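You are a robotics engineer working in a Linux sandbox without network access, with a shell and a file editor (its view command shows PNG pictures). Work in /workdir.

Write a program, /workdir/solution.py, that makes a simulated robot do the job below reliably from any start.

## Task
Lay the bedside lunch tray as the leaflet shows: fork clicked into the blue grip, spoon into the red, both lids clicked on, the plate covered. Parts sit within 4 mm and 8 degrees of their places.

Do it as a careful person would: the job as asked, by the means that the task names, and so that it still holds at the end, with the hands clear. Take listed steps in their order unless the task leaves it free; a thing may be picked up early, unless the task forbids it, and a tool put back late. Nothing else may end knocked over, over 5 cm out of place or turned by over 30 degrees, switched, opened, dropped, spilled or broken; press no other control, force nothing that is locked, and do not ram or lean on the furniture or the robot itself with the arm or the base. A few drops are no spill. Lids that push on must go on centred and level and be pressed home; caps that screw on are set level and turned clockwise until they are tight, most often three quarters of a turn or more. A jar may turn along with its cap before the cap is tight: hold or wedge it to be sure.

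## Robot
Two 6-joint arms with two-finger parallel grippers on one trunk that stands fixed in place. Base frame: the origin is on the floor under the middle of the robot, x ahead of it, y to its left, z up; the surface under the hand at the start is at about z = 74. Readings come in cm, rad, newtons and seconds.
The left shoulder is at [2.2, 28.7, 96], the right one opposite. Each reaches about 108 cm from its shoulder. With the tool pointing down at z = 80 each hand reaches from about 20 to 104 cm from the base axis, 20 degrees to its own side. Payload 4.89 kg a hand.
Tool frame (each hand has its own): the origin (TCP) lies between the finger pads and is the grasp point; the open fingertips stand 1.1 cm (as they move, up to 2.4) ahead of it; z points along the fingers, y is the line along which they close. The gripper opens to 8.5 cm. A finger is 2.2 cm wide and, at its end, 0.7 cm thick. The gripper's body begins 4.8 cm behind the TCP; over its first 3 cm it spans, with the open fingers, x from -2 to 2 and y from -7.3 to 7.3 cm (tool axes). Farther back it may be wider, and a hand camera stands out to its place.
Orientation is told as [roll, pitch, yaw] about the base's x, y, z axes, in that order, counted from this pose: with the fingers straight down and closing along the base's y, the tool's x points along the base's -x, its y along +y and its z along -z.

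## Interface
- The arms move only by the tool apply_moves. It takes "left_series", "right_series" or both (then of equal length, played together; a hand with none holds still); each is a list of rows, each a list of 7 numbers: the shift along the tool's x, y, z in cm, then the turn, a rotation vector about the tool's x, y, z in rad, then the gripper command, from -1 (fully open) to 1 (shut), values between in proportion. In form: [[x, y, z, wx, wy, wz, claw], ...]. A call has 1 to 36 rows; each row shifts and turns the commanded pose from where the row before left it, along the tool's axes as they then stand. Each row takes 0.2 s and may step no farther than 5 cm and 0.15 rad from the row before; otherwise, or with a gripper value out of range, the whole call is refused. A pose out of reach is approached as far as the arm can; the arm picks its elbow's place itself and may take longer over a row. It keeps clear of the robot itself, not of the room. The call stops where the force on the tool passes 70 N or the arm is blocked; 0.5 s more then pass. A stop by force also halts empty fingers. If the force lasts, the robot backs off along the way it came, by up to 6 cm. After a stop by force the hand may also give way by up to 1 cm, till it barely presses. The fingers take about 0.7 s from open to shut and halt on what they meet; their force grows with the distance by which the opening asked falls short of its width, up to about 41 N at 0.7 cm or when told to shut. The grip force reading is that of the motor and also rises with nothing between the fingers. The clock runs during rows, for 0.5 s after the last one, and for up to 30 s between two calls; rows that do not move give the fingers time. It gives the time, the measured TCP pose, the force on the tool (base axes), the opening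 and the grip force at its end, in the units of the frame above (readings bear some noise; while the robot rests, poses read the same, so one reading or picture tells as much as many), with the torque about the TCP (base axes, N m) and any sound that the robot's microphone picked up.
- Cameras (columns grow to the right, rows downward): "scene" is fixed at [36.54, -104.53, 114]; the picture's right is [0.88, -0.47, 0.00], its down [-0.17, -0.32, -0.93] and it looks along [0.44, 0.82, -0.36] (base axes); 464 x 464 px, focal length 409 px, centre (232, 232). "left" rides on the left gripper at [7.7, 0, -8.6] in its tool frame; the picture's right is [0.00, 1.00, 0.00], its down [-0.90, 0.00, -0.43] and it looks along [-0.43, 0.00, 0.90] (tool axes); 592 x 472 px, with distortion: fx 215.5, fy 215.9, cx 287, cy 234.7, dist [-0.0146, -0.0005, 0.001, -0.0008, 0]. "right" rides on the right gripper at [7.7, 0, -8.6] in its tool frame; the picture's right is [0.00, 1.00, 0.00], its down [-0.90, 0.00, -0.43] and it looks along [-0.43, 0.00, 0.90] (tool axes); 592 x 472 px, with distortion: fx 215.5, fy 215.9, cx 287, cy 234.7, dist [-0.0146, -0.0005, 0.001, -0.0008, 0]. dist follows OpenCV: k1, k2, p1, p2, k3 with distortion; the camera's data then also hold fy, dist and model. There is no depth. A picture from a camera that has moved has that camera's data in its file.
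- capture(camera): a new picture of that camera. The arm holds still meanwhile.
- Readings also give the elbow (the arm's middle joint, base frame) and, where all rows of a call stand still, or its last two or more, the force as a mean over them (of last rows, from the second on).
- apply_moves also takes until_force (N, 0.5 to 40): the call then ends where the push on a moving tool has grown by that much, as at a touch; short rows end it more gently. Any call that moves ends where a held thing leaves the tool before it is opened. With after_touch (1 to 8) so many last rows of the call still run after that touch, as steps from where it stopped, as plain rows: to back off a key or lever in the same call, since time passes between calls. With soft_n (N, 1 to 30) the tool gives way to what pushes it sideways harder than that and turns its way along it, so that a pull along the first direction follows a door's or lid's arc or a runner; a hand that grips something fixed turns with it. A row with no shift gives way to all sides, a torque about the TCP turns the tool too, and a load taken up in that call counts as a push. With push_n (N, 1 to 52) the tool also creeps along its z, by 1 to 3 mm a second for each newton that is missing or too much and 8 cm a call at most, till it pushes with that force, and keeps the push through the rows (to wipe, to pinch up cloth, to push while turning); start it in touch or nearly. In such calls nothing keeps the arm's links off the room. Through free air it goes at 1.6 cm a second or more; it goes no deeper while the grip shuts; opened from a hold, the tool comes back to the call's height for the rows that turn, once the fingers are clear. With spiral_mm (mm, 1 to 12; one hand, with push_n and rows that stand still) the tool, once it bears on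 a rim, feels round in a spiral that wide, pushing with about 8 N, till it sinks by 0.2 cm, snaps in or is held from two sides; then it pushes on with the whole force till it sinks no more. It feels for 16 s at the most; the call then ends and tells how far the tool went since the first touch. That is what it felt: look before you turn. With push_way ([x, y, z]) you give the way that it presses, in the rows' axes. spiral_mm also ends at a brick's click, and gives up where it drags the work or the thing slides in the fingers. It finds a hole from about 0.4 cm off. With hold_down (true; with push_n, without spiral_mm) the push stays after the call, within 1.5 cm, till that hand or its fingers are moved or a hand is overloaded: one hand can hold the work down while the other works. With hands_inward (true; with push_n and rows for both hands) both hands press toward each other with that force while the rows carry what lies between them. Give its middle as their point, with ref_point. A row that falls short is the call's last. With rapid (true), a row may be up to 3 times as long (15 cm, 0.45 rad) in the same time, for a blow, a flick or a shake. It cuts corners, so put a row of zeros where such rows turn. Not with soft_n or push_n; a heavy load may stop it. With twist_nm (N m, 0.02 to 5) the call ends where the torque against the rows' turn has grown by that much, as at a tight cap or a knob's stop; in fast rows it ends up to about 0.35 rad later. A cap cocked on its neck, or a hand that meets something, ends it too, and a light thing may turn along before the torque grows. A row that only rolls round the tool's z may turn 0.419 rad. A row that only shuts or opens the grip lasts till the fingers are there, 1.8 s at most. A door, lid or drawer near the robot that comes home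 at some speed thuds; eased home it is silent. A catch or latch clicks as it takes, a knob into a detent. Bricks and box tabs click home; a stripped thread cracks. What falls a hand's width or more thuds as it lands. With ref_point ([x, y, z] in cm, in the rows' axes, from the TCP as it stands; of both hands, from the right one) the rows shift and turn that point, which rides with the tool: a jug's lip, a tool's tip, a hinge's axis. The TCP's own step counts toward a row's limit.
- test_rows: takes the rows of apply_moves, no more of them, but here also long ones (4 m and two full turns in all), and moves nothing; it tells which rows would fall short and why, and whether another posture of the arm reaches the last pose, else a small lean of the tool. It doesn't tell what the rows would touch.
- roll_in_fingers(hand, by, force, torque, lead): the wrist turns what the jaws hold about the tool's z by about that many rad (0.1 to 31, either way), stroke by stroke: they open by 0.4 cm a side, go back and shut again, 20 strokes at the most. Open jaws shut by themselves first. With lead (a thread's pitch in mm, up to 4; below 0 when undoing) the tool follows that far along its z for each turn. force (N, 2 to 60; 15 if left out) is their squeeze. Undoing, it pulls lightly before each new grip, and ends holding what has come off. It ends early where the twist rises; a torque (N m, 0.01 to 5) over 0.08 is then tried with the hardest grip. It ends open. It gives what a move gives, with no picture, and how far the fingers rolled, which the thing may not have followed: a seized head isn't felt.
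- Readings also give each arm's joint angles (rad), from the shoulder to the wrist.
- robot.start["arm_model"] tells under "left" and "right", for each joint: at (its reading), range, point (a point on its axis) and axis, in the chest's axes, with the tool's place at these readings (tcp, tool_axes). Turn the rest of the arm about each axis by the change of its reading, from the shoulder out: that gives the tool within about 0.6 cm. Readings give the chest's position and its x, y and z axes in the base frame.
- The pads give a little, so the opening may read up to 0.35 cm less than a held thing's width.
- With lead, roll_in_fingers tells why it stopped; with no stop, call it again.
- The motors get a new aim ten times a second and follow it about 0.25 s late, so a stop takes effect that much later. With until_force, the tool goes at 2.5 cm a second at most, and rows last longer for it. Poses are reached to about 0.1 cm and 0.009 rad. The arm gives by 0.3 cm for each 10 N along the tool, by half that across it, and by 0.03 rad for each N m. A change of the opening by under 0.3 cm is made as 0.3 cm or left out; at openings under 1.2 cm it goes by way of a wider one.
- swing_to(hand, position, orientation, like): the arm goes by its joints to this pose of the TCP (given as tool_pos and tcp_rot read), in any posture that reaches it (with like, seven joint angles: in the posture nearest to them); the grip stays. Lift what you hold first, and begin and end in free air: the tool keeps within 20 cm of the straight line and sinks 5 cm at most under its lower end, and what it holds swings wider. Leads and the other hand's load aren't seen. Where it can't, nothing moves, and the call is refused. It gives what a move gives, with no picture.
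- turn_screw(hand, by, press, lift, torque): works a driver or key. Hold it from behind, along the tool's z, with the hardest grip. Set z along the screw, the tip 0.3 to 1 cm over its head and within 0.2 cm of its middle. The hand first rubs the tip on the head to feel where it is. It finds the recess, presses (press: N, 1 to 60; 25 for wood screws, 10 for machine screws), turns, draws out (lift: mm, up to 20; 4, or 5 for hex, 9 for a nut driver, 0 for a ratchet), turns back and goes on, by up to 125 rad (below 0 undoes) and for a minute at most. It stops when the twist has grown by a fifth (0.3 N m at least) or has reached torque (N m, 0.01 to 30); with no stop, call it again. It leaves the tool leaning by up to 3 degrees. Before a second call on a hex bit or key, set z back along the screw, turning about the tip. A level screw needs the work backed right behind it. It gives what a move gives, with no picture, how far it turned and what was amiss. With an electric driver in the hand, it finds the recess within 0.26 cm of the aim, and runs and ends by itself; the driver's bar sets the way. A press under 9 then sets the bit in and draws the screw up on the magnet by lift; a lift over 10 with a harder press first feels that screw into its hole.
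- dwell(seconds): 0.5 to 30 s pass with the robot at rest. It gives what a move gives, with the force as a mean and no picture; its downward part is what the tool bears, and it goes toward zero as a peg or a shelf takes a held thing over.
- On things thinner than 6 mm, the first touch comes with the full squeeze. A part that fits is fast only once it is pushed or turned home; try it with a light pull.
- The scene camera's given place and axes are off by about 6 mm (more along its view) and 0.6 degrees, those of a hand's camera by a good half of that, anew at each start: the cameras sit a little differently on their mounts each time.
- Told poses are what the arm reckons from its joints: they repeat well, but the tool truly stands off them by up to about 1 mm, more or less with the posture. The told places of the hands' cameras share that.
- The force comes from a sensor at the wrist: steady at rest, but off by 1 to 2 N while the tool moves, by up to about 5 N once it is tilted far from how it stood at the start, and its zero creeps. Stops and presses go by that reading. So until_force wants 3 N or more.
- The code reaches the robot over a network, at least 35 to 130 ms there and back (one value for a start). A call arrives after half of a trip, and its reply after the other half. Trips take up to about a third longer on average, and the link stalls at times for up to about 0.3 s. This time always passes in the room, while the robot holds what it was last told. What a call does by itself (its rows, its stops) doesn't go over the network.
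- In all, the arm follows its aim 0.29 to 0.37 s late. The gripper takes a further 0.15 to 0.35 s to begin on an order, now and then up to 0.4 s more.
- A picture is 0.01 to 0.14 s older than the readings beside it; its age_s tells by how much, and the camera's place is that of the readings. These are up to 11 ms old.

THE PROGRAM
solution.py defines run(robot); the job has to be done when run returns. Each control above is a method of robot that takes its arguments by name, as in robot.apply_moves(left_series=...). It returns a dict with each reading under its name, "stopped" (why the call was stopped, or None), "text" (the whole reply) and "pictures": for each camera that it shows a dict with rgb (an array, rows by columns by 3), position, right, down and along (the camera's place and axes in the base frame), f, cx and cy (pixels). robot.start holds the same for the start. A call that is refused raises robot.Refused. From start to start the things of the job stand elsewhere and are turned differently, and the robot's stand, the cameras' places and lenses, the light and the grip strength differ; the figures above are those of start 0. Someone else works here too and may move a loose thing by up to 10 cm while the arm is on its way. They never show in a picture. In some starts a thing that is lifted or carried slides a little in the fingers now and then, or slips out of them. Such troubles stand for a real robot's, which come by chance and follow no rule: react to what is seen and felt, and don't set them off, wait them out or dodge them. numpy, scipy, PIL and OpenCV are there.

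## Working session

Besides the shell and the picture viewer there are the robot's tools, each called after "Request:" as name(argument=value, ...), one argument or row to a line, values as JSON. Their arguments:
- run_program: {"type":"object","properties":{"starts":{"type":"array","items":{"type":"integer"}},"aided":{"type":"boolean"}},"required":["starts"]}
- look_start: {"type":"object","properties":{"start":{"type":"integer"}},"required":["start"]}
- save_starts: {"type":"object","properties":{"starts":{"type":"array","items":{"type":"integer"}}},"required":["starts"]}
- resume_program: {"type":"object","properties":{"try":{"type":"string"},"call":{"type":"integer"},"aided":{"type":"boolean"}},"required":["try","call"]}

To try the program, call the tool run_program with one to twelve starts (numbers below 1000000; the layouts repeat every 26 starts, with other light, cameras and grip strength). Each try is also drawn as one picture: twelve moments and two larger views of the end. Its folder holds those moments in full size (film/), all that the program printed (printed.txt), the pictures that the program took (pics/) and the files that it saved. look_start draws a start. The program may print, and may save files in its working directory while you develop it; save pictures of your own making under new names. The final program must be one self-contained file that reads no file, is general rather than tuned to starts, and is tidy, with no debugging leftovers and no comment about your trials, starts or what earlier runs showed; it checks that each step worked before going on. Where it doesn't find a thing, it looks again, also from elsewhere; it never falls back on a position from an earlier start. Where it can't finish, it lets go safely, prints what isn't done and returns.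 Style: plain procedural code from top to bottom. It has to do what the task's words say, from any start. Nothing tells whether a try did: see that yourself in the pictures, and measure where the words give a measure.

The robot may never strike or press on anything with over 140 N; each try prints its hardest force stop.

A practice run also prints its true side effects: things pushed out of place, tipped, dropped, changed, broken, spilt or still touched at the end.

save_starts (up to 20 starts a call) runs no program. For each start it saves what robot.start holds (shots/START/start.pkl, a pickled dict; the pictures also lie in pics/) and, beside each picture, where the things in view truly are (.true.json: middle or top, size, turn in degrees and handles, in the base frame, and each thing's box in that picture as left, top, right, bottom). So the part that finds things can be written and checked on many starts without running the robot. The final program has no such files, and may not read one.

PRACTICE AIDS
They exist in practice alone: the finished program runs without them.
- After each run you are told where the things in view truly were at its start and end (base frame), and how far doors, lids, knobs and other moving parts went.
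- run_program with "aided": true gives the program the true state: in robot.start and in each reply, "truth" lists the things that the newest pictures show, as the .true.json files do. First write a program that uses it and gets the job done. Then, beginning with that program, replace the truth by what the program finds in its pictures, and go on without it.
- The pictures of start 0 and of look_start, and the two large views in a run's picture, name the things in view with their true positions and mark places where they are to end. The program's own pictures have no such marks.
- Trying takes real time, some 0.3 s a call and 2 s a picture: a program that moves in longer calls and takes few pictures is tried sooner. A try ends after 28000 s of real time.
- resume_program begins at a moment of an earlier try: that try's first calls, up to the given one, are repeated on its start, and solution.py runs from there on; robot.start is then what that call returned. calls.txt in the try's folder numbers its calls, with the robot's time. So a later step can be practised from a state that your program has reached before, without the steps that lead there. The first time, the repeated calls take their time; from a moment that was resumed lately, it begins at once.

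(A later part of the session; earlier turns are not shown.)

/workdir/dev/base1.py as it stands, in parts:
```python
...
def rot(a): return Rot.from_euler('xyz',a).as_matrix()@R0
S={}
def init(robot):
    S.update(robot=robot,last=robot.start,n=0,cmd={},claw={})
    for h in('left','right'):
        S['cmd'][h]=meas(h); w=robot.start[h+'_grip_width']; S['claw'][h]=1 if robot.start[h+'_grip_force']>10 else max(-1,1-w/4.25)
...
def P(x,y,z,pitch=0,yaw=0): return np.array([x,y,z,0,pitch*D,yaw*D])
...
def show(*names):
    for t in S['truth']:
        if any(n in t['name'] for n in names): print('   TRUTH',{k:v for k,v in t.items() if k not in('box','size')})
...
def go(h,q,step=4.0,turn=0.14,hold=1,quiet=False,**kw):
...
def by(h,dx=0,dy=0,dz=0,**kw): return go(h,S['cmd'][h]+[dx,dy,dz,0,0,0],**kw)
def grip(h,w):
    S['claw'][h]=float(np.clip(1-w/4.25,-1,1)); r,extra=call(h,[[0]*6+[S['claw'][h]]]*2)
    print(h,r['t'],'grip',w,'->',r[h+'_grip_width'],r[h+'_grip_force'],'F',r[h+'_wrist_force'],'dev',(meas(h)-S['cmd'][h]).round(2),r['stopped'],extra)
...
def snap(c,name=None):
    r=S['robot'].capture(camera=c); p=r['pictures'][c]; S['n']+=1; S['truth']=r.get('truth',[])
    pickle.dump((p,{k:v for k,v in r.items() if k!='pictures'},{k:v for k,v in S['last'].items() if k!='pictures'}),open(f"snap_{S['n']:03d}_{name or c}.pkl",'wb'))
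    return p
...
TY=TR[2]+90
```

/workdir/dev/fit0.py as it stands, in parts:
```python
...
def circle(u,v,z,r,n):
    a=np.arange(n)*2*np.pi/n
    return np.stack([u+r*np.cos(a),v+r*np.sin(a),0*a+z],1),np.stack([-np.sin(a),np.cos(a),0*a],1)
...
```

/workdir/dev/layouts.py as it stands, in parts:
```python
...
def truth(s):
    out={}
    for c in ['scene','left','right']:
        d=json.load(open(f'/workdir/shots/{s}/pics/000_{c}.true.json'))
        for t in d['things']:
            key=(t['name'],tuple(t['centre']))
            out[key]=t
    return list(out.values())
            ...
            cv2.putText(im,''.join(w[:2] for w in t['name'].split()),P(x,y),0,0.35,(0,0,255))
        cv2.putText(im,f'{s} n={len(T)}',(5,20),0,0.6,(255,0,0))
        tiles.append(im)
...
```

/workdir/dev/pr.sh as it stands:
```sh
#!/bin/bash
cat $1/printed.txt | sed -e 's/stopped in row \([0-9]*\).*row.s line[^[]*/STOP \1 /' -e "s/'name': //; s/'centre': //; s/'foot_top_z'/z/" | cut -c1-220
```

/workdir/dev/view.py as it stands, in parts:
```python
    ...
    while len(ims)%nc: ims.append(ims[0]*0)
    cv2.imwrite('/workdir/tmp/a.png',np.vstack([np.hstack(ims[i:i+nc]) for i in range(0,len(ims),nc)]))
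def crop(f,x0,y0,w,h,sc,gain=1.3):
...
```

Request:
resume_program(
  try="runs/009_start12",
  call=72,
  aided=true,
)

```text
start 12: the program ran to its end; ended at 139 s after 29 calls; force stops 0; side effects: none; picture: runs/016_start12/film.png
truly, at the start (base frame, cm): bedside tray middle [61.3, -6.6, 75.5], turned -92.0 degrees; lipped plate middle [56.0, 28.0, 75.6], turned -84.0 degrees; pea soup bowl middle [89.1, -30.8, 76.3], turned 91.0 degrees; two-handled holder middle [74.8, -34.9, 76.5], turned 92.0 degrees; peach dessert pot middle [83.3, -5.1, 76.2], turned 49.0 degrees; tablet cup middle [88.2, -42.3, 75.5], turned -13.0 degrees; plate cover middle [78.9, 25.4, 76.8], turned -96.0 degrees; feeding beaker middle [54.8, -33.5, 78.6], turned -116.0 degrees; diet card middle [83.8, 8.8, 77.3], turned -113.0 degrees; weighted grip middle [61.4, 41.3, 79.0], turned -47.0 degrees; weighted grip middle [59.9, 50.7, 79.0], turned -132.0 degrees; short fork middle [60.5, -49.0, 75.8], turned 0.0 degrees; short spoon middle [65.5, -48.7, 75.5], turned 0.0 degrees; soup bowl lid middle [75.3, -50.6, 75.5], turned -20.0 degrees; spout lid middle [64.3, -36.0, 75.7], turned 53.0 degrees; cutlery rest middle [63.0, -48.3, 74.7], turned -90.0 degrees
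truly, at the end (base frame, cm): bedside tray middle [61.3, -6.6, 75.5], turned -92.0 degrees; lipped plate middle [56.0, 28.0, 75.6], turned -84.0 degrees; pea soup bowl middle [89.1, -30.8, 76.3], turned 91.0 degrees; two-handled holder middle [74.8, -34.9, 76.5], turned 92.0 degrees; peach dessert pot middle [83.3, -5.1, 76.2], turned 49.0 degrees; tablet cup middle [88.2, -42.3, 75.5], turned -13.0 degrees; plate cover middle [78.9, 25.4, 76.8], turned -96.0 degrees; feeding beaker middle [54.8, -33.5, 78.6], turned -116.0 degrees; diet card middle [83.8, 8.8, 77.3], turned -113.0 degrees; weighted grip middle [53.1, -8.2, 76.6], turned -92.0 degrees; weighted grip middle [53.3, -12.9, 76.6], turned -92.0 degrees; short fork middle [60.0, -8.5, 76.8], turned 88.0 degrees; short spoon middle [65.5, -48.7, 75.5], turned 0.0 degrees; soup bowl lid middle [75.3, -50.6, 75.5], turned -20.0 degrees; spout lid middle [64.3, -36.0, 75.7], turned 53.0 degrees; card stand middle [83.8, 8.8, 75.0], turned -113.0 degrees
5] T [0.0, -0.28, 0.07] w 1.01 27.7 None []
  left [-6.1, 1.3, 30.6] [56.71, 1.61, 77.29]
   TRUTH {'name': 'bedside tray', 'centre': [61.3, -6.6, 75.4], 'yaw': -92.0, 'tilt': 0, 'foot_top_z': [74.0, 76.9]}
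   TRUTH {'name': 'short fork', 'centre': [60.0, -8.4, 77.0], 'yaw': 88.0, 'tilt': 89, 'foot_top_z': [76.5, 77.5]}
right 126.2 go [58.51 -8.35 78.4 ] err [ 0.7  -0.01  0.25] [ 0.005 -0.023 -0.002] F [19.8, 0.6, -0.3] T [-0.12, -0.31, 0.07] w 1.01 27.4 None []
  left [-5.8, 1.2, 31.2] [56.71, 1.61, 77.29]
right 127.5 go [58.36 -8.34 78.4 ] err [ 0.81 -0.02  0.28] [ 0.005 -0.026 -0.002] F [23.4, 0.3, 0.1] T [-0.01, -0.39, 0.08] w 1.01 28.0 None []
  left [-6.2, 1.3, 31.1] [56.71, 1.61, 77.29]
right 128.8 go [58.21 -8.34 78.4 ] err [ 0.94 -0.04  0.31] [ 0.007 -0.03  -0.002] F [27.2, 1.5, 0.1] T [-0.1, -0.48, 0.05] w 1.01 27.2 None []
  left [-6.8, 1.3, 31.1] [56.7, 1.61, 77.29]
   TRUTH {'name': 'bedside tray', 'centre': [61.3, -6.6, 75.4], 'yaw': -92.0, 'tilt': 0, 'foot_top_z': [74.0, 76.9]}
   TRUTH {'name': 'weighted grip', 'centre': [53.1, -8.1, 76.7], 'yaw': -90.0, 'tilt': 88, 'foot_top_z': [74.6, 78.8]}
   TRUTH {'name': 'weighted grip', 'centre': [53.3, -12.9, 76.6], 'yaw': -92.0, 'tilt': 90, 'foot_top_z': [74.6, 78.6]}
   TRUTH {'name': 'short fork', 'centre': [60.0, -8.4, 77.1], 'yaw': 88.0, 'tilt': 88, 'foot_top_z': [76.5, 77.6]}
right 130.5 go [58.96 -8.36 78.4 ] err [ 0.22 -0.01  0.11] [ 0.004 -0.011 -0.002] F [8.9, 0.0, 0.4] T [-0.07, -0.12, 0.04] w 1.01 27.6 None []
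right 132.8 grip 3 -> 2.95 0.0 F [0.1, 0.0, 0.2] dev [ 0.17 -0.01  0.1   0.   -0.01 -0.  ] None []
right 135.6 go [58.96 -8.36 88.4 ] err [ 0.02 -0.01  0.07] [ 0.009 -0.005  0.   ] F [-0.1, 0.7, -0.2] T [-0.1, 0.01, -0.03] w 2.95 0.1 None []
   TRUTH {'name': 'bedside tray', 'centre': [61.3, -6.6, 75.4], 'yaw': -92.0, 'tilt': 0, 'foot_top_z': [74.0, 76.9]}
   TRUTH {'name': 'weighted grip', 'centre': [53.1, -8.2, 76.6], 'yaw': -92.0, 'tilt': 90, 'foot_top_z': [74.6, 78.6]}
   TRUTH {'name': 'weighted grip', 'centre': [53.3, -12.9, 76.6], 'yaw': -92.0, 'tilt': 90, 'foot_top_z': [74.6, 78.6]}
   TRUTH {'name': 'short fork', 'centre': [60.0, -8.5, 76.8], 'yaw': 88.0, 'tilt': 90, 'foot_top_z': [76.4, 77.1]}
left 137.4 go [56.73  1.59 81.31] err [ 0.    0.03 -1.43] [ 0.    -0.003 -0.003] F [0.7, -0.4, -2.2] T [-0.05, -0.02, -0.01] w 0.0 22.8 None []
left 139.2 go [56.73 21.62 79.88] err [-0.01 -0.02  0.11] [0.002 0.003 0.   ] F [0.7, -0.6, -1.8] T [-0.01, 0.01, 0.0] w 0.0 22.1 None []
```

```bash
cd /workdir; dev/pr.sh runs/016_start12; cat dev/base1.py > solution.py; cat >> solution.py <<'E'
def run(robot):
    init(robot)
    h='right'
    grip(h,3.4); go(h,P(68.8,-19.5,92,0,TY)); snap(h,'sp'); go(h,P(68.8,-19.5,85,0,TY),step=0.3,until_force=4)
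    z=S['cmd'][h][2]
    for i in range(1,14):
        r=go(h,P(68.8,-19.5,z-0.15*i,0,TY),hold=2); S['cmd'][h]=P(68.8,-19.5,z-0.15*i,0,TY)
        if 'heard' in r['text']: print([k for k in r if not k.startswith(('left','right'))]); break
        if r[h+'_wrist_force'][2]>50: break
    by(h,dz=5); snap(h,'sp'); show('spout','beaker','holder')
E
```

```text
left 102.9 grip 0 -> 0.0 22.0 F [-0.5, 0.0, -0.3] dev [ 0.03  0.   -0.01 -0.   -0.    0.  ] None []
left 105.6 go [52.1  18.71 92.63] err [0.1  0.02 0.04] [ 0.002 -0.003  0.007] F [0.9, 0.2, -1.5] T [-0.09, 0.05, -0.04] w 0.0 22.6 None []
left 107.1 go [56.1  18.57 81.63] err [0.12 0.01 0.03] [ 0.    -0.003  0.007] F [0.2, 0.1, -1.0] T [-0.05, -0.03, 0.0] w 0.0 22.7 None []
left 109.2 go [56.48  1.54 81.63] err [0.25 0.02 0.14] [ 0.002 -0.001  0.008] F [1.1, 0.0, -1.6] T [-0.06, 0.05, -0.05] w 0.0 21.8 None []
left 112.1 go [56.48  1.54 76.63] err [0.25 0.05 0.68] [ 0.    -0.003  0.008] F [0.8, -0.9, -0.4] T [0.01, 0.01, 0.02] w 0.0 22.6 STOP 10 
left 114.4 still [ 5.670e+01  1.610e+00  7.729e+01  5.000e-03 -5.390e-01 -1.042e+00] F [-5.3, 1.3, 30.4] T [-0.03, 0.14, 0.06] w 0.0 None []
right 115.8 go [59.71 -8.39 78.4 ] err [ 0.2  -0.04  0.11] [ 0.005 -0.007 -0.004] F [6.1, 0.9, -0.5] T [-0.09, -0.04, 0.0] w 1.01 27.5 None []
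  left [-5.2, 1.3, 30.5] [56.7, 1.61, 77.29]
right 117.1 go [59.56 -8.39 78.4 ] err [0.24 0.03 0.1 ] [ 0.003 -0.009 -0.001] F [8.7, -0.1, -0.5] T [-0.09, -0.03, 0.07] w 1.01 27.6 None ['heard: snap']
  left [-5.5, 1.4, 30.5] [56.71, 1.61, 77.29]
right 118.3 go [59.41 -8.38 78.4 ] err [0.39 0.   0.15] [ 0.005 -0.014 -0.003] F [12.8, 1.2, -0.4] T [-0.17, -0.04, 0.03] w 1.01 27.8 None []
  left [-5.6, 1.2, 30.4] [56.71, 1.61, 77.29]
right 119.6 go [59.26 -8.37 78.4 ] err [ 0.53 -0.01  0.21] [ 0.005 -0.017 -0.002] F [14.3, 0.1, -0.5] T [-0.09, -0.2, 0.06] w 1.01 27.5 None []
  left [-5.7, 1.2, 30.6] [56.71, 1.61, 77.29]
   TRUTH {'bedside tray', [61.3, -6.6, 75.4], 'yaw': -92.0, 'tilt': 0, z: [74.0, 76.9]}
   TRUTH {'short fork', [60.0, -8.4, 77.0], 'yaw': 88.0, 'tilt': 89, z: [76.5, 77.5]}
right 121.0 go [59.11 -8.37 78.4 ] err [ 0.67 -0.01  0.23] [ 0.005 -0.019 -0.003] F [18.0, 0.8, 0.2] T [-0.1, -0.19, 0.06] w 1.01 27.6 None []
  left [-6.0, 1.5, 30.7] [56.71, 1.61, 77.29]
right 122.3 go [58.96 -8.36 78.4 ] err [ 0.66 -0.02  0.27] [ 0.005 -0.023 -0.002] F [20.4, 0.5, -0.5] T [-0.1, -0.25, 0.06] w 1.01 27.8 None []
  left [-6.0, 1.5, 30.8] [56.71, 1.61, 77.29]
right 123.5 go [58.81 -8.36 78.4 ] err [ 0.66 -0.01  0.27] [ 0.005 -0.023 -0.002] F [19.8, 0.4, -0.2] T [-0.05, -0.33, 0.06] w 1.01 27.3 None []
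  left [-6.2, 1.2, 30.7] [56.71, 1.61, 77.29]
right 124.8 go [58.66 -8.35 78.4 ] err [ 0.64 -0.01  0.26] [ 0.005 -0.023 -0.002] F [20.1, 0.3, -0.5] T [0.0, -0.28, 0.07] w 1.01 27.7 None []
  left [-6.1, 1.3, 30.6] [56.71, 1.61, 77.29]
   TRUTH {'bedside tray', [61.3, -6.6, 75.4], 'yaw': -92.0, 'tilt': 0, z: [74.0, 76.9]}
   TRUTH {'short fork', [60.0, -8.4, 77.0], 'yaw': 88.0, 'tilt': 89, z: [76.5, 77.5]}
right 126.2 go [58.51 -8.35 78.4 ] err [ 0.7  -0.01  0.25] [ 0.005 -0.023 -0.002] F [19.8, 0.6, -0.3] T [-0.12, -0.31, 0.07] w 1.01 27.4 None []
  left [-5.8, 1.2, 31.2] [56.71, 1.61, 77.29]
right 127.5 go [58.36 -8.34 78.4 ] err [ 0.81 -0.02  0.28] [ 0.005 -0.026 -0.002] F [23.4, 0.3, 0.1] T [-0.01, -0.39, 0.08] w 1.01 28.0 None []
  left [-6.2, 1.3, 31.1] [56.71, 1.61, 77.29]
right 128.8 go [58.21 -8.34 78.4 ] err [ 0.94 -0.04  0.31] [ 0.007 -0.03  -0.002] F [27.2, 1.5, 0.1] T [-0.1, -0.48, 0.05] w 1.01 27.2 None []
  left [-6.8, 1.3, 31.1] [56.7, 1.61, 77.29]
   TRUTH {'bedside tray', [61.3, -6.6, 75.4], 'yaw': -92.0, 'tilt': 0, z: [74.0, 76.9]}
   TRUTH {'weighted grip', [53.1, -8.1, 76.7], 'yaw': -90.0, 'tilt': 88, z: [74.6, 78.8]}
   TRUTH {'weighted grip', [53.3, -12.9, 76.6], 'yaw': -92.0, 'tilt': 90, z: [74.6, 78.6]}
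   TRUTH {'short fork', [60.0, -8.4, 77.1], 'yaw': 88.0, 'tilt': 88, z: [76.5, 77.6]}
right 130.5 go [58.96 -8.36 78.4 ] err [ 0.22 -0.01  0.11] [ 0.004 -0.011 -0.002] F [8.9, 0.0, 0.4] T [-0.07, -0.12, 0.04] w 1.01 27.6 None []
right 132.8 grip 3 -> 2.95 0.0 F [0.1, 0.0, 0.2] dev [ 0.17 -0.01  0.1   0.   -0.01 -0.  ] None []
right 135.6 go [58.96 -8.36 88.4 ] err [ 0.02 -0.01  0.07] [ 0.009 -0.005  0.   ] F [-0.1, 0.7, -0.2] T [-0.1, 0.01, -0.03] w 2.95 0.1 None []
   TRUTH {'bedside tray', [61.3, -6.6, 75.4], 'yaw': -92.0, 'tilt': 0, z: [74.0, 76.9]}
   TRUTH {'weighted grip', [53.1, -8.2, 76.6], 'yaw': -92.0, 'tilt': 90, z: [74.6, 78.6]}
   TRUTH {'weighted grip', [53.3, -12.9, 76.6], 'yaw': -92.0, 'tilt': 90, z: [74.6, 78.6]}
   TRUTH {'short fork', [60.0, -8.5, 76.8], 'yaw': 88.0, 'tilt': 90, z: [76.4, 77.1]}
left 137.4 go [56.73  1.59 81.31] err [ 0.    0.03 -1.43] [ 0.    -0.003 -0.003] F [0.7, -0.4, -2.2] T [-0.05, -0.02, -0.01] w 0.0 22.8 None []
left 139.2 go [56.73 21.62 79.88] err [-0.01 -0.02  0.11] [0.002 0.003 0.   ] F [0.7, -0.6, -1.8] T [-0.01, 0.01, 0.0] w 0.0 22.1 None []
```

Request:
resume_program(
  try="runs/013_start12",
  call=209,
  aided=true,
)

```text
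start 12: the program ran to its end; ended at 330 s after 11 calls; force stops 0; side effects: lt pot broken; picture: runs/017_start12/film.png
truly, at the start (base frame, cm): bedside tray middle [61.3, -6.6, 75.5], turned -92.0 degrees; lipped plate middle [56.0, 28.0, 75.6], turned -84.0 degrees; pea soup bowl middle [89.1, -30.8, 76.3], turned 91.0 degrees; two-handled holder middle [74.8, -34.9, 76.5], turned 92.0 degrees; peach dessert pot middle [83.3, -5.1, 76.2], turned 49.0 degrees; tablet cup middle [88.2, -42.3, 75.5], turned -13.0 degrees; plate cover middle [78.9, 25.4, 76.8], turned -96.0 degrees; feeding beaker middle [54.8, -33.5, 78.6], turned -116.0 degrees; diet card middle [83.8, 8.8, 77.3], turned -113.0 degrees; weighted grip middle [61.4, 41.3, 79.0], turned -47.0 degrees; weighted grip middle [59.9, 50.7, 79.0], turned -132.0 degrees; short fork middle [60.5, -49.0, 75.8], turned 0.0 degrees; short spoon middle [65.5, -48.7, 75.5], turned 0.0 degrees; soup bowl lid middle [75.3, -50.6, 75.5], turned -20.0 degrees; spout lid middle [64.3, -36.0, 75.7], turned 53.0 degrees; cutlery rest middle [63.0, -48.3, 74.7], turned -90.0 degrees
truly, at the end (base frame, cm): bedside tray middle [61.3, -6.6, 75.5], turned -92.0 degrees; lipped plate middle [57.8, 3.9, 76.3], turned -91.0 degrees; pea soup bowl middle [52.9, -21.0, 77.1], turned 90.0 degrees; two-handled holder middle [68.8, -19.4, 77.2], turned 88.0 degrees; peach dessert pot middle [71.1, -8.3, 76.9], turned 49.0 degrees; tablet cup middle [71.3, -0.8, 76.2], turned -4.0 degrees; plate cover middle [78.8, 35.1, 76.8], turned -96.0 degrees; feeding beaker middle [68.9, -19.5, 79.7], turned -116.0 degrees; diet card middle [71.8, 7.3, 77.7], turned -92.0 degrees; weighted grip middle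 [61.4, 41.3, 79.0], turned -47.0 degrees; weighted grip middle [59.9, 50.7, 79.0], turned -132.0 degrees; short fork middle [60.5, -49.0, 75.8], turned 0.0 degrees; short spoon middle [65.5, -48.7, 75.5], turned 0.0 degrees; soup bowl lid middle [52.9, -21.0, 80.2], turned -20.0 degrees; spout lid middle [68.9, -19.5, 85.0], turned 89.0 degrees; cutlery rest middle [63.0, -48.3, 74.7], turned -90.0 degrees
right 314.0 grip 3.4 -> 3.44 0.0 F [-0.4, 0.2, 0.3] dev [0.   0.01 0.01 0.   0.   0.  ] None []
right 316.3 go [ 68.8 -19.5  92. ] err [-0.11  0.04 -0.06] [0.004 0.009 0.003] F [-1.0, 0.4, 0.4] T [-0.05, -0.11, -0.01] w 3.44 0.0 None []
right 320.7 go [ 68.8 -19.5  85. ] err [-0.11 -0.01  2.19] [0.004 0.007 0.003] F [0.2, 0.2, 1.9] T [-0.05, 0.02, -0.01] w 3.47 0.2 stopped in row 19 (right hand): the force on the tool changed by as much as was asked; the commanded pose now lies on the row's line, as far along as the tool got ["stopped in row 19 (right hand): the force on the tool changed by as much as was asked; the commanded pose now lies on the row's line, as far along as the tool got"]
right 322.0 go [ 68.8  -19.5   87.04] err [-0.05  0.05  0.09] [-0.002  0.001  0.003] F [-0.8, 0.0, 4.4] T [-0.08, 0.1, 0.0] w 3.47 0.0 None []
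right 323.3 go [ 68.8  -19.5   86.89] err [-0.02  0.03  0.23] [-0.002  0.001  0.003] F [-1.2, 0.2, 6.8] T [-0.05, 0.11, 0.0] w 3.47 0.1 None []
right 324.6 go [ 68.8  -19.5   86.74] err [-0.02  0.04  0.38] [-0.002  0.     0.003] F [-1.3, 0.2, 8.7] T [-0.09, 0.1, -0.01] w 3.47 0.7 None []
right 325.9 go [ 68.8  -19.5   86.59] err [0.   0.05 0.51] [-0.002  0.     0.003] F [-1.8, 0.1, 12.7] T [-0.07, 0.15, -0.01] w 3.47 0.4 None []
right 328.0 go [ 68.8  -19.5   86.44] err [-0.03  0.04  0.61] [ 0.    -0.002  0.003] F [-2.6, 0.4, 15.1] T [-0.09, 0.08, 0.0] w 3.04 1.2 None ['heard: snap']
['stopped', 'text', 't', 'chest position', 'chest axes', 'heard', 'truth', 'pictures']
right 330.0 go [ 68.8  -19.5   91.44] err [-0.05  0.04 -0.02] [-0.005 -0.005  0.003] F [-0.6, 0.4, -0.6] T [-0.06, -0.05, 0.01] w 3.37 0.0 None []
   TRUTH {'name': 'two-handled holder', 'centre': [68.8, -19.4, 77.2], 'yaw': 88.0, 'tilt': 0, 'foot_top_z': [74.7, 79.7]}
   TRUTH {'name': 'feeding beaker', 'centre': [68.9, -19.5, 79.7], 'yaw': -116.0, 'tilt': 0, 'foot_top_z': [75.1, 84.3]}
   TRUTH {'name': 'spout lid', 'centre': [68.9, -19.5, 85.0], 'yaw': 89.0, 'tilt': 0, 'foot_top_z': [83.3, 86.7]}
```

```bash
cd /workdir; dev/pr.sh runs/017_start12
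```

```text
right 314.0 grip 3.4 -> 3.44 0.0 F [-0.4, 0.2, 0.3] dev [0.   0.01 0.01 0.   0.   0.  ] None []
right 316.3 go [ 68.8 -19.5  92. ] err [-0.11  0.04 -0.06] [0.004 0.009 0.003] F [-1.0, 0.4, 0.4] T [-0.05, -0.11, -0.01] w 3.44 0.0 None []
right 320.7 go [ 68.8 -19.5  85. ] err [-0.11 -0.01  2.19] [0.004 0.007 0.003] F [0.2, 0.2, 1.9] T [-0.05, 0.02, -0.01] w 3.47 0.2 STOP 19 
right 322.0 go [ 68.8  -19.5   87.04] err [-0.05  0.05  0.09] [-0.002  0.001  0.003] F [-0.8, 0.0, 4.4] T [-0.08, 0.1, 0.0] w 3.47 0.0 None []
right 323.3 go [ 68.8  -19.5   86.89] err [-0.02  0.03  0.23] [-0.002  0.001  0.003] F [-1.2, 0.2, 6.8] T [-0.05, 0.11, 0.0] w 3.47 0.1 None []
right 324.6 go [ 68.8  -19.5   86.74] err [-0.02  0.04  0.38] [-0.002  0.     0.003] F [-1.3, 0.2, 8.7] T [-0.09, 0.1, -0.01] w 3.47 0.7 None []
right 325.9 go [ 68.8  -19.5   86.59] err [0.   0.05 0.51] [-0.002  0.     0.003] F [-1.8, 0.1, 12.7] T [-0.07, 0.15, -0.01] w 3.47 0.4 None []
right 328.0 go [ 68.8  -19.5   86.44] err [-0.03  0.04  0.61] [ 0.    -0.002  0.003] F [-2.6, 0.4, 15.1] T [-0.09, 0.08, 0.0] w 3.04 1.2 None ['heard: snap']
['stopped', 'text', 't', 'chest position', 'chest axes', 'heard', 'truth', 'pictures']
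right 330.0 go [ 68.8  -19.5   91.44] err [-0.05  0.04 -0.02] [-0.005 -0.005  0.003] F [-0.6, 0.4, -0.6] T [-0.06, -0.05, 0.01] w 3.37 0.0 None []
   TRUTH {'two-handled holder', [68.8, -19.4, 77.2], 'yaw': 88.0, 'tilt': 0, z: [74.7, 79.7]}
   TRUTH {'feeding beaker', [68.9, -19.5, 79.7], 'yaw': -116.0, 'tilt': 0, z: [75.1, 84.3]}
   TRUTH {'spout lid', [68.9, -19.5, 85.0], 'yaw': 89.0, 'tilt': 0, z: [83.3, 86.7]}
```

```bash
cd /workdir; python3 - <<'E'
import sys; sys.path.insert(0,'dev')
from layouts import *
tiles=[]
for s in range(26):
    T=truth(s)
    im=np.full((230,420,3),255,np.uint8); k=2.6
    P=lambda x,y:(int(210-y*k),int(230-(x-38)*k))
    for t in T:
        x,y,z=t['centre']; sx,sy,sz=t['size']
        if t['tilt']>45: sy=sz
        a=np.radians(t['yaw']); u=np.array([np.cos(a),np.sin(a)]); v=np.array([-u[1],u[0]])
        if abs(sx-sy)<0.01: cv2.circle(im,P(x,y),int(sx/2*k),(0,0,0))
        else:
            pts=np.array([P(*(np.array([x,y])+i*u*sx/2+j*v*sy/2)) for i,j in[(1,1),(1,-1),(-1,-1),(-1,1)]])
            cv2.polylines(im,[pts],True,(0,0,0))
        n=t['name'].split()[-1]
        cv2.putText(im,{'lid':t['name'][:2]+'L'}.get(n,n[:3]),tuple(np.array(P(x,y))+[-8,3]),0,0.33,(0,0,255))
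    for sg in(1,-1): cv2.circle(im,P(6,42*sg),int(92*k),(200,200,0))
    cv2.putText(im,f'{s} n={len(T)}',(5,20),0,0.6,(255,0,0)); cv2.rectangle(im,(0,0),(419,229),(0,200,0))
    tiles.append(im)
tiles+= [tiles[0]*0]*2
cv2.imwrite('tmp/a.png',np.vstack([np.hstack(tiles[i*4:i*4+4]) for i in range(7)]))
E
```

```text
(no output)
```

View /workdir/tmp/a.png

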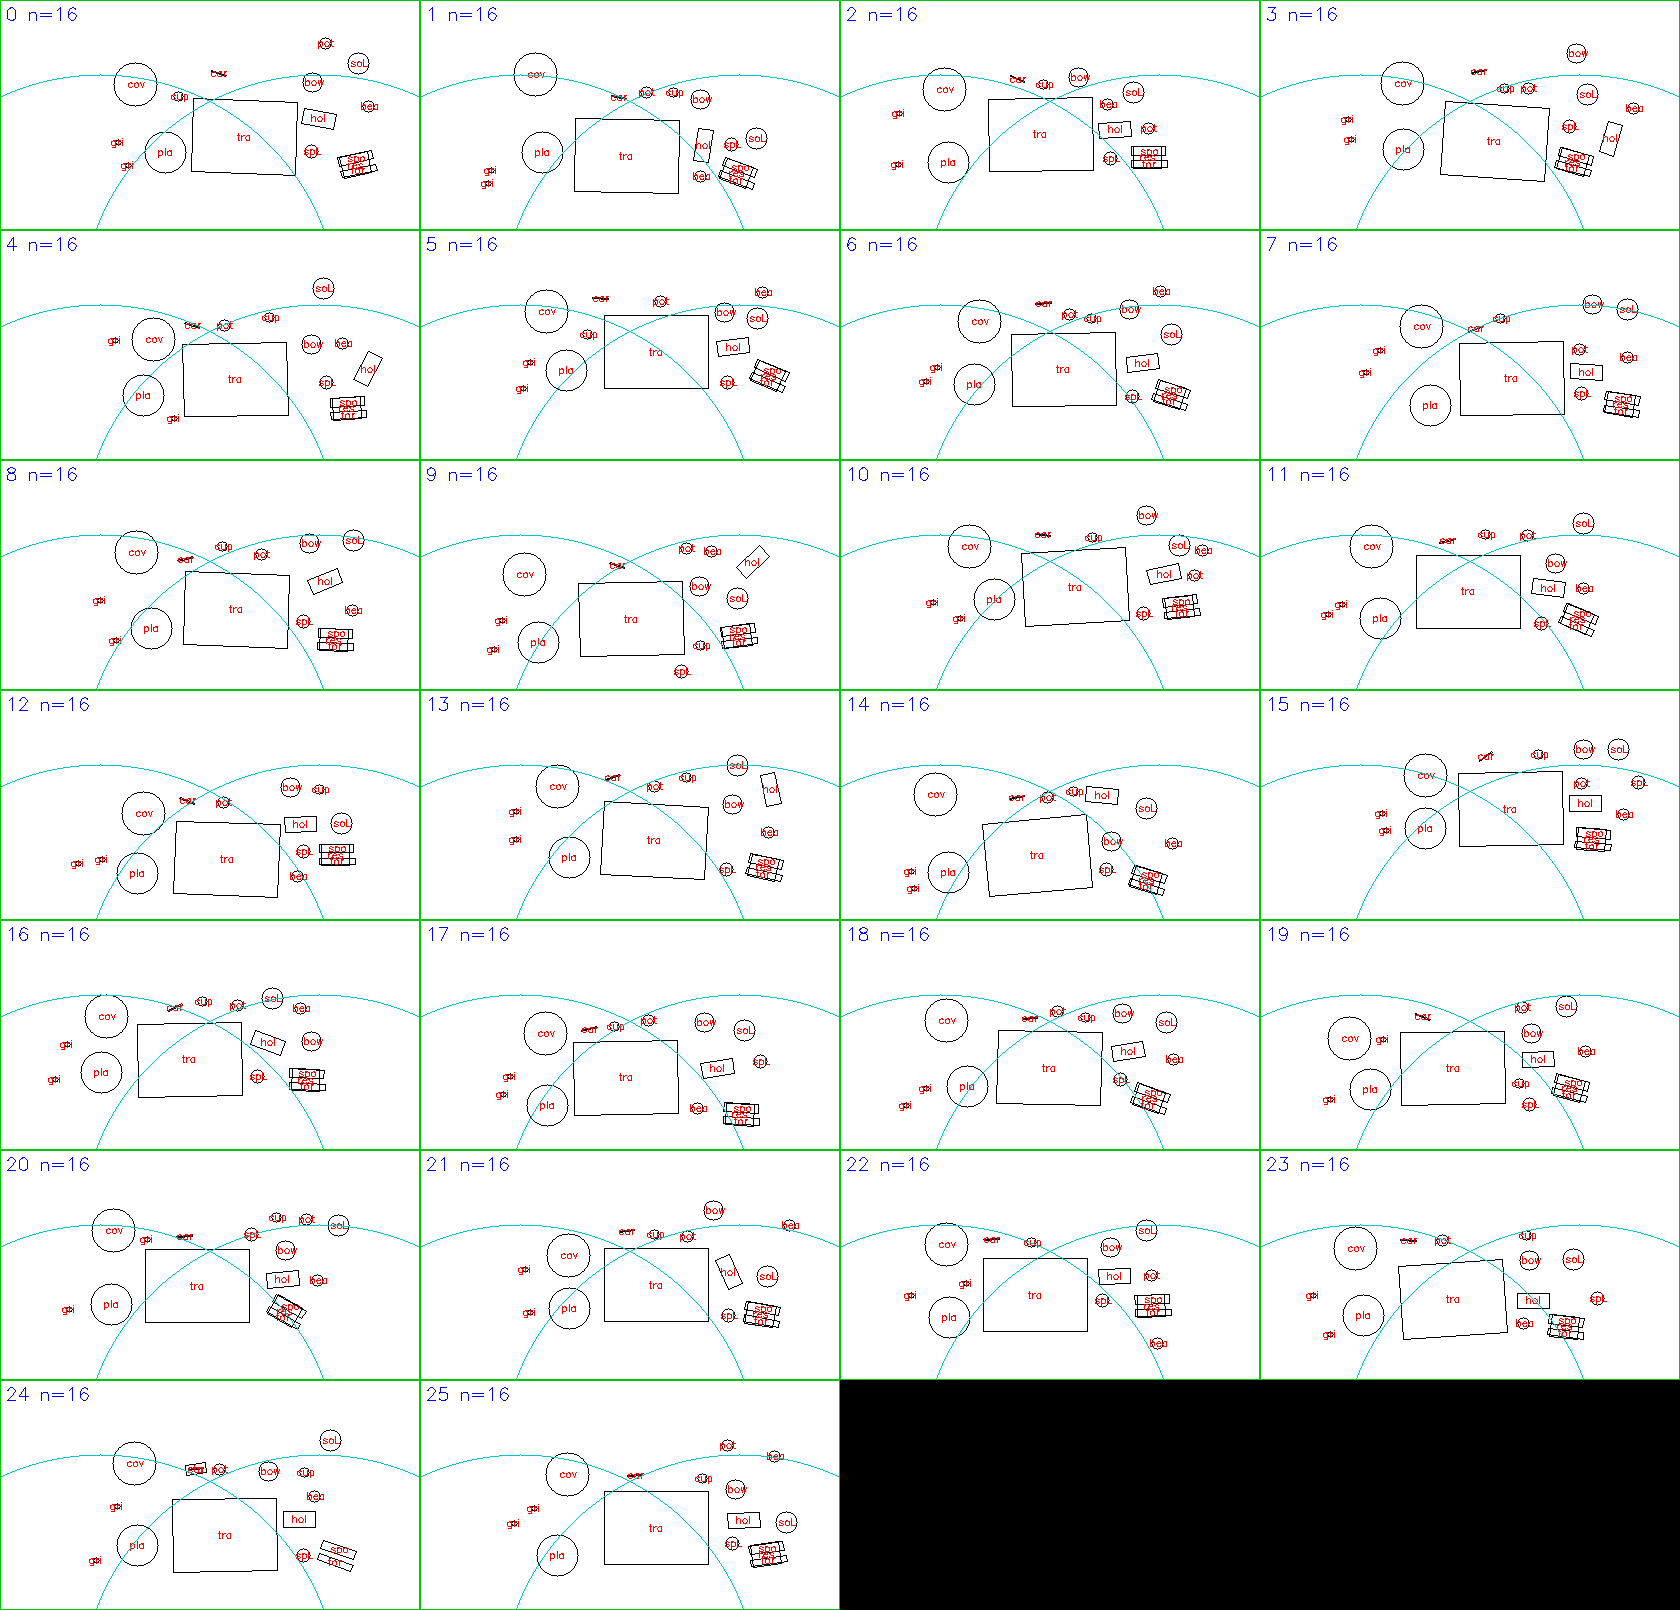

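```bash
cd /workdir; cat dev/base1.py > solution.py; cat >> solution.py <<'E'
def run(robot):
    init(robot)
    L,R='left','right'
    go(R,P(60,-25,112,0,0)); go(L,P(60,2,105,-70,-90)); snap(L,'side')
    grip(R,3); snap(L,'side')
    go(R,P(60,-25,112,0,90)); snap(L,'front'); grip(R,0); snap(L,'front'); grip(R,8.5); snap(L,'front')
    go(L,P(60,30,105)); go(R,P(55,-40,105))
    for w in (8.5,7.5,6.5,5.5,4.5,3.5,2.5,1.5,0):
        grip(R,w); snap(R,'w%d'%(w*10))
    h=L
    yaw=-113+90
    grip(h,7.6); go(h,P(83.8,8.8,92,-20,yaw))
    T=np.array([83.8,8.8,78.3])-rot([0,-20*D,yaw*D])@[0,0,1.0]
    for w in (5.9,5.8,5.7,5.5,0):
        go(h,P(*T,-20,yaw),step=1,until_force=4); grip(h,w); by(h,dz=0.6,step=0.3); snap(h,'edge'); show('card'); by(h,dz=-0.6,step=0.3); grip(h,7.6)
    by(h,dz=10)
E
```

```text
(no output)
```

Request:
run_program(
  starts=[12],
  aided=true,
)

```text
start 12: the program ran to its end; ended at 79 s after 64 calls; force stops 0; side effects: none; picture: runs/018_start12/film.png
truly, at the start (base frame, cm): bedside tray middle [61.3, -6.6, 75.5], turned -92.0 degrees; lipped plate middle [56.0, 28.0, 75.6], turned -84.0 degrees; pea soup bowl middle [89.1, -30.8, 76.3], turned 91.0 degrees; two-handled holder middle [74.8, -34.9, 76.5], turned 92.0 degrees; peach dessert pot middle [83.3, -5.1, 76.2], turned 49.0 degrees; tablet cup middle [88.2, -42.3, 75.5], turned -13.0 degrees; plate cover middle [78.9, 25.4, 76.8], turned -96.0 degrees; feeding beaker middle [54.8, -33.5, 78.6], turned -116.0 degrees; diet card middle [83.8, 8.8, 77.3], turned -113.0 degrees; weighted grip middle [61.4, 41.3, 79.0], turned -47.0 degrees; weighted grip middle [59.9, 50.7, 79.0], turned -132.0 degrees; short fork middle [60.5, -49.0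, 75.8], turned 0.0 degrees; short spoon middle [65.5, -48.7, 75.5], turned 0.0 degrees; soup bowl lid middle [75.3, -50.6, 75.5], turned -20.0 degrees; spout lid middle [64.3, -36.0, 75.7], turned 53.0 degrees; cutlery rest middle [63.0, -48.3, 74.7], turned -90.0 degrees
truly, at the end (base frame, cm): bedside tray middle [61.3, -6.6, 75.5], turned -92.0 degrees; lipped plate middle [56.0, 28.0, 75.6], turned -84.0 degrees; pea soup bowl middle [89.1, -30.8, 76.3], turned 91.0 degrees; two-handled holder middle [74.8, -34.9, 76.5], turned 92.0 degrees; peach dessert pot middle [83.3, -5.1, 76.2], turned 49.0 degrees; tablet cup middle [88.2, -42.3, 75.5], turned -13.0 degrees; plate cover middle [78.9, 25.4, 76.8], turned -96.0 degrees; feeding beaker middle [54.8, -33.5, 78.6], turned -116.0 degrees; diet card middle [83.8, 8.8, 77.3], turned -113.0 degrees; weighted grip middle [61.4, 41.3, 79.0], turned -47.0 degrees; weighted grip middle [59.9, 50.7, 79.0], turned -132.0 degrees; short fork middle [60.5, -49.0, 75.8], turned 0.0 degrees; short spoon middle [65.5, -48.7, 75.5], turned 0.0 degrees; soup bowl lid middle [75.3, -50.6, 75.5], turned -20.0 degrees; spout lid middle [64.3, -36.0, 75.7], turned 53.0 degrees; card stand middle [83.8, 8.8, 75.0], turned -113.0 degrees
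  0.04 -0.    0.   -0.  ] None []
left 60.1 go [83.49  8.93 79.84] err [ 0.   -0.02  0.02] [-0.004  0.003 -0.001] F [-0.3, -0.6, -1.6] T [0.08, -0.13, 0.03] w 5.99 18.2 None []
   TRUTH {'name': 'diet card', 'centre': [83.8, 8.8, 77.9], 'yaw': -113.0, 'tilt': 0, 'foot_top_z': [75.4, 80.4]}
   TRUTH {'name': 'card stand', 'centre': [83.8, 8.8, 75.0], 'yaw': -113.0, 'tilt': 0, 'foot_top_z': [74.0, 76.0]}
left 61.5 go [83.49  8.93 79.24] err [-0.03 -0.05  0.03] [-0.004  0.002 -0.001] F [-0.3, -0.5, 0.2] T [0.08, -0.1, 0.04] w 5.99 18.3 None []
left 63.0 grip 7.6 -> 7.6 0.1 F [-0.4, -0.5, -0.4] dev [-0.03 -0.05  0.02 -0.    0.   -0.  ] None []
left 63.8 go [83.49  8.93 79.24] err [-0.03 -0.05  0.03] [-0.004  0.002 -0.001] F [-0.4, -0.4, -0.6] T [0.06, -0.1, 0.03] w 7.6 0.2 None []
left 66.2 grip 5.5 -> 5.99 16.0 F [-0.6, -0.7, -0.5] dev [-0.04 -0.05  0.04 -0.    0.   -0.  ] None []
left 67.5 go [83.49  8.93 79.84] err [-0.01 -0.07  0.01] [-0.004  0.002 -0.001] F [-0.2, -0.6, -1.3] T [0.07, -0.11, 0.03] w 5.99 16.6 None []
   TRUTH {'name': 'diet card', 'centre': [83.8, 8.8, 77.8], 'yaw': -113.0, 'tilt': 0, 'foot_top_z': [75.3, 80.3]}
   TRUTH {'name': 'card stand', 'centre': [83.8, 8.8, 75.0], 'yaw': -113.0, 'tilt': 0, 'foot_top_z': [74.0, 76.0]}
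left 68.8 go [83.49  8.93 79.24] err [-0.03 -0.05  0.05] [-0.004  0.002 -0.001] F [-0.5, 0.2, 0.1] T [0.0, -0.14, 0.04] w 5.99 16.1 None []
left 70.5 grip 7.6 -> 7.6 0.0 F [-0.8, -0.1, -0.9] dev [-0.03 -0.05  0.04 -0.    0.   -0.  ] None []
left 71.4 go [83.49  8.93 79.24] err [-0.03 -0.05  0.04] [-0.004  0.002 -0.001] F [-0.8, 0.2, -0.6] T [0.0, -0.15, 0.02] w 7.6 0.0 None []
left 73.7 grip 0 -> 5.99 27.9 F [-0.8, -0.2, -0.4] dev [-0.04 -0.05  0.06 -0.    0.   -0.  ] None []
left 75.0 go [83.49  8.93 79.84] err [-0.03 -0.08  0.05] [-0.004  0.002 -0.001] F [-0.1, -0.2, -1.1] T [0.02, -0.08, 0.01] w 5.99 27.7 None []
   TRUTH {'name': 'diet card', 'centre': [83.8, 8.8, 77.9], 'yaw': -113.0, 'tilt': 0, 'foot_top_z': [75.4, 80.4]}
   TRUTH {'name': 'card stand', 'centre': [83.8, 8.8, 75.0], 'yaw': -113.0, 'tilt': 0, 'foot_top_z': [74.0, 76.0]}
left 76.3 go [83.49  8.93 79.24] err [-0.01 -0.07  0.08] [-0.004  0.002 -0.001] F [-0.1, -0.5, 0.4] T [0.07, -0.06, 0.03] w 5.99 27.9 None []
left 77.8 grip 7.6 -> 7.6 0.1 F [-0.2, -0.4, -0.5] dev [-0.02 -0.07  0.07 -0.    0.   -0.  ] None []
left 79.3 go [83.49  8.93 89.24] err [-0.02 -0.06  0.06] [-0.004  0.002 -0.001] F [-0.5, 0.0, -1.2] T [-0.01, -0.15, 0.02] w 7.6 0.0 None []
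```

```bash
cd /workdir; dev/pr.sh runs/018_start12 | tail -38 | cut -c1-170; python3 dev/view.py 1 runs/018_start12/snap_00[1-5]*.pkl runs/018_start12/snap_015*.pkl
```

```text
left 35.9 grip 7.6 -> 7.63 0.1 F [-0.3, 0.0, -0.3] dev [0.03 0.04 0.05 0.   0.   0.  ] None []
left 38.6 go [83.8  8.8 92. ] err [ 0.03 -0.07 -0.01] [-0.002  0.003 -0.001] F [-0.8, 0.1, -0.7] T [-0.01, -0.17, 0.02] w 7.63 0.0 None []
left 44.4 go [83.49  8.93 79.24] err [ 0.02 -0.04  0.  ] [-0.004  0.002 -0.001] F [-0.3, 0.1, -0.4] T [-0.02, -0.07, 0.02] w 7.63 0.1 None []
left 45.8 grip 5.9 -> 5.99 1.6 F [-0.1, -0.3, -0.1] dev [ 0.01 -0.04  0.   -0.    0.   -0.  ] None []
left 47.1 go [83.49  8.93 79.84] err [ 0.   -0.02  0.04] [-0.004  0.002 -0.001] F [0.1, -0.7, -1.0] T [0.11, -0.06, 0.03] w 5.99 1.2 None []
   TRUTH {'diet card', [83.8, 8.8, 77.9], 'yaw': -113.0, 'tilt': 0, z: [75.4, 80.4]}
   TRUTH {'card stand', [83.8, 8.8, 75.0], 'yaw': -113.0, 'tilt': 0, z: [74.0, 76.0]}
left 48.5 go [83.49  8.93 79.24] err [ 0.01 -0.04  0.04] [-0.004  0.003 -0.001] F [-0.1, -0.1, -0.6] T [0.03, -0.07, 0.01] w 5.99 1.2 None []
left 50.0 grip 7.6 -> 7.6 0.1 F [-0.1, 0.0, -0.4] dev [ 0.01 -0.04  0.04 -0.    0.   -0.  ] None []
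left 50.8 go [83.49  8.93 79.24] err [ 0.01 -0.04  0.04] [-0.004  0.003 -0.001] F [-0.3, -0.3, -0.5] T [0.05, -0.09, 0.03] w 7.6 0.0 None []
left 52.3 grip 5.8 -> 5.99 17.9 F [-0.1, -0.4, -0.2] dev [ 0.01 -0.04  0.05 -0.    0.   -0.  ] None []
left 53.6 go [83.49  8.93 79.84] err [ 0.02 -0.03  0.01] [-0.004  0.003 -0.001] F [-0.5, -0.4, -1.3] T [0.06, -0.15, 0.03] w 5.99 17.8 None []
   TRUTH {'diet card', [83.8, 8.8, 77.9], 'yaw': -113.0, 'tilt': 0, z: [75.4, 80.4]}
   TRUTH {'card stand', [83.8, 8.8, 75.0], 'yaw': -113.0, 'tilt': 0, z: [74.0, 76.0]}
left 55.0 go [83.49  8.93 79.24] err [ 0.   -0.02  0.03] [-0.004  0.003 -0.001] F [-0.2, -0.4, -0.6] T [0.04, -0.1, 0.02] w 5.99 18.0 None []
left 56.5 grip 7.6 -> 7.6 0.0 F [-0.3, -0.1, -0.8] dev [-0.01 -0.02  0.03 -0.    0.   -0.  ] None []
left 57.3 go [83.49  8.93 79.24] err [-0.01 -0.02  0.03] [-0.004  0.003 -0.001] F [-0.1, -0.1, -0.8] T [0.01, -0.09, 0.01] w 7.6 0.2 None []
left 58.8 grip 5.7 -> 5.99 18.3 F [-0.3, -0.2, -0.6] dev [-0.01 -0.02  0.04 -0.    0.   -0.  ] None []
left 60.1 go [83.49  8.93 79.84] err [ 0.   -0.02  0.02] [-0.004  0.003 -0.001] F [-0.3, -0.6, -1.6] T [0.08, -0.13, 0.03] w 5.99 18.2 None []
   TRUTH {'diet card', [83.8, 8.8, 77.9], 'yaw': -113.0, 'tilt': 0, z: [75.4, 80.4]}
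   TRUTH {'card stand', [83.8, 8.8, 75.0], 'yaw': -113.0, 'tilt': 0, z: [74.0, 76.0]}
left 61.5 go [83.49  8.93 79.24] err [-0.03 -0.05  0.03] [-0.004  0.002 -0.001] F [-0.3, -0.5, 0.2] T [0.08, -0.1, 0.04] w 5.99 18.3 None []
left 63.0 grip 7.6 -> 7.6 0.1 F [-0.4, -0.5, -0.4] dev [-0.03 -0.05  0.02 -0.    0.   -0.  ] None []
left 63.8 go [83.49  8.93 79.24] err [-0.03 -0.05  0.03] [-0.004  0.002 -0.001] F [-0.4, -0.4, -0.6] T [0.06, -0.1, 0.03] w 7.6 0.2 None []
left 66.2 grip 5.5 -> 5.99 16.0 F [-0.6, -0.7, -0.5] dev [-0.04 -0.05  0.04 -0.    0.   -0.  ] None []
left 67.5 go [83.49  8.93 79.84] err [-0.01 -0.07  0.01] [-0.004  0.002 -0.001] F [-0.2, -0.6, -1.3] T [0.07, -0.11, 0.03] w 5.99 16.6 None []
   TRUTH {'diet card', [83.8, 8.8, 77.8], 'yaw': -113.0, 'tilt': 0, z: [75.3, 80.3]}
   TRUTH {'card stand', [83.8, 8.8, 75.0], 'yaw': -113.0, 'tilt': 0, z: [74.0, 76.0]}
left 68.8 go [83.49  8.93 79.24] err [-0.03 -0.05  0.05] [-0.004  0.002 -0.001] F [-0.5, 0.2, 0.1] T [0.0, -0.14, 0.04] w 5.99 16.1 None []
left 70.5 grip 7.6 -> 7.6 0.0 F [-0.8, -0.1, -0.9] dev [-0.03 -0.05  0.04 -0.    0.   -0.  ] None []
left 71.4 go [83.49  8.93 79.24] err [-0.03 -0.05  0.04] [-0.004  0.002 -0.001] F [-0.8, 0.2, -0.6] T [0.0, -0.15, 0.02] w 7.6 0.0 None []
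left 73.7 grip 0 -> 5.99 27.9 F [-0.8, -0.2, -0.4] dev [-0.04 -0.05  0.06 -0.    0.   -0.  ] None []
left 75.0 go [83.49  8.93 79.84] err [-0.03 -0.08  0.05] [-0.004  0.002 -0.001] F [-0.1, -0.2, -1.1] T [0.02, -0.08, 0.01] w 5.99 27.7 None []
   TRUTH {'diet card', [83.8, 8.8, 77.9], 'yaw': -113.0, 'tilt': 0, z: [75.4, 80.4]}
   TRUTH {'card stand', [83.8, 8.8, 75.0], 'yaw': -113.0, 'tilt': 0, z: [74.0, 76.0]}
left 76.3 go [83.49  8.93 79.24] err [-0.01 -0.07  0.08] [-0.004  0.002 -0.001] F [-0.1, -0.5, 0.4] T [0.07, -0.06, 0.03] w 5.99 27.9 None []
left 77.8 grip 7.6 -> 7.6 0.1 F [-0.2, -0.4, -0.5] dev [-0.02 -0.07  0.07 -0.    0.   -0.  ] None []
left 79.3 go [83.49  8.93 89.24] err [-0.02 -0.06  0.06] [-0.004  0.002 -0.001] F [-0.5, 0.0, -1.2] T [-0.01, -0.15, 0.02] w 7.6 0.0 None []
```

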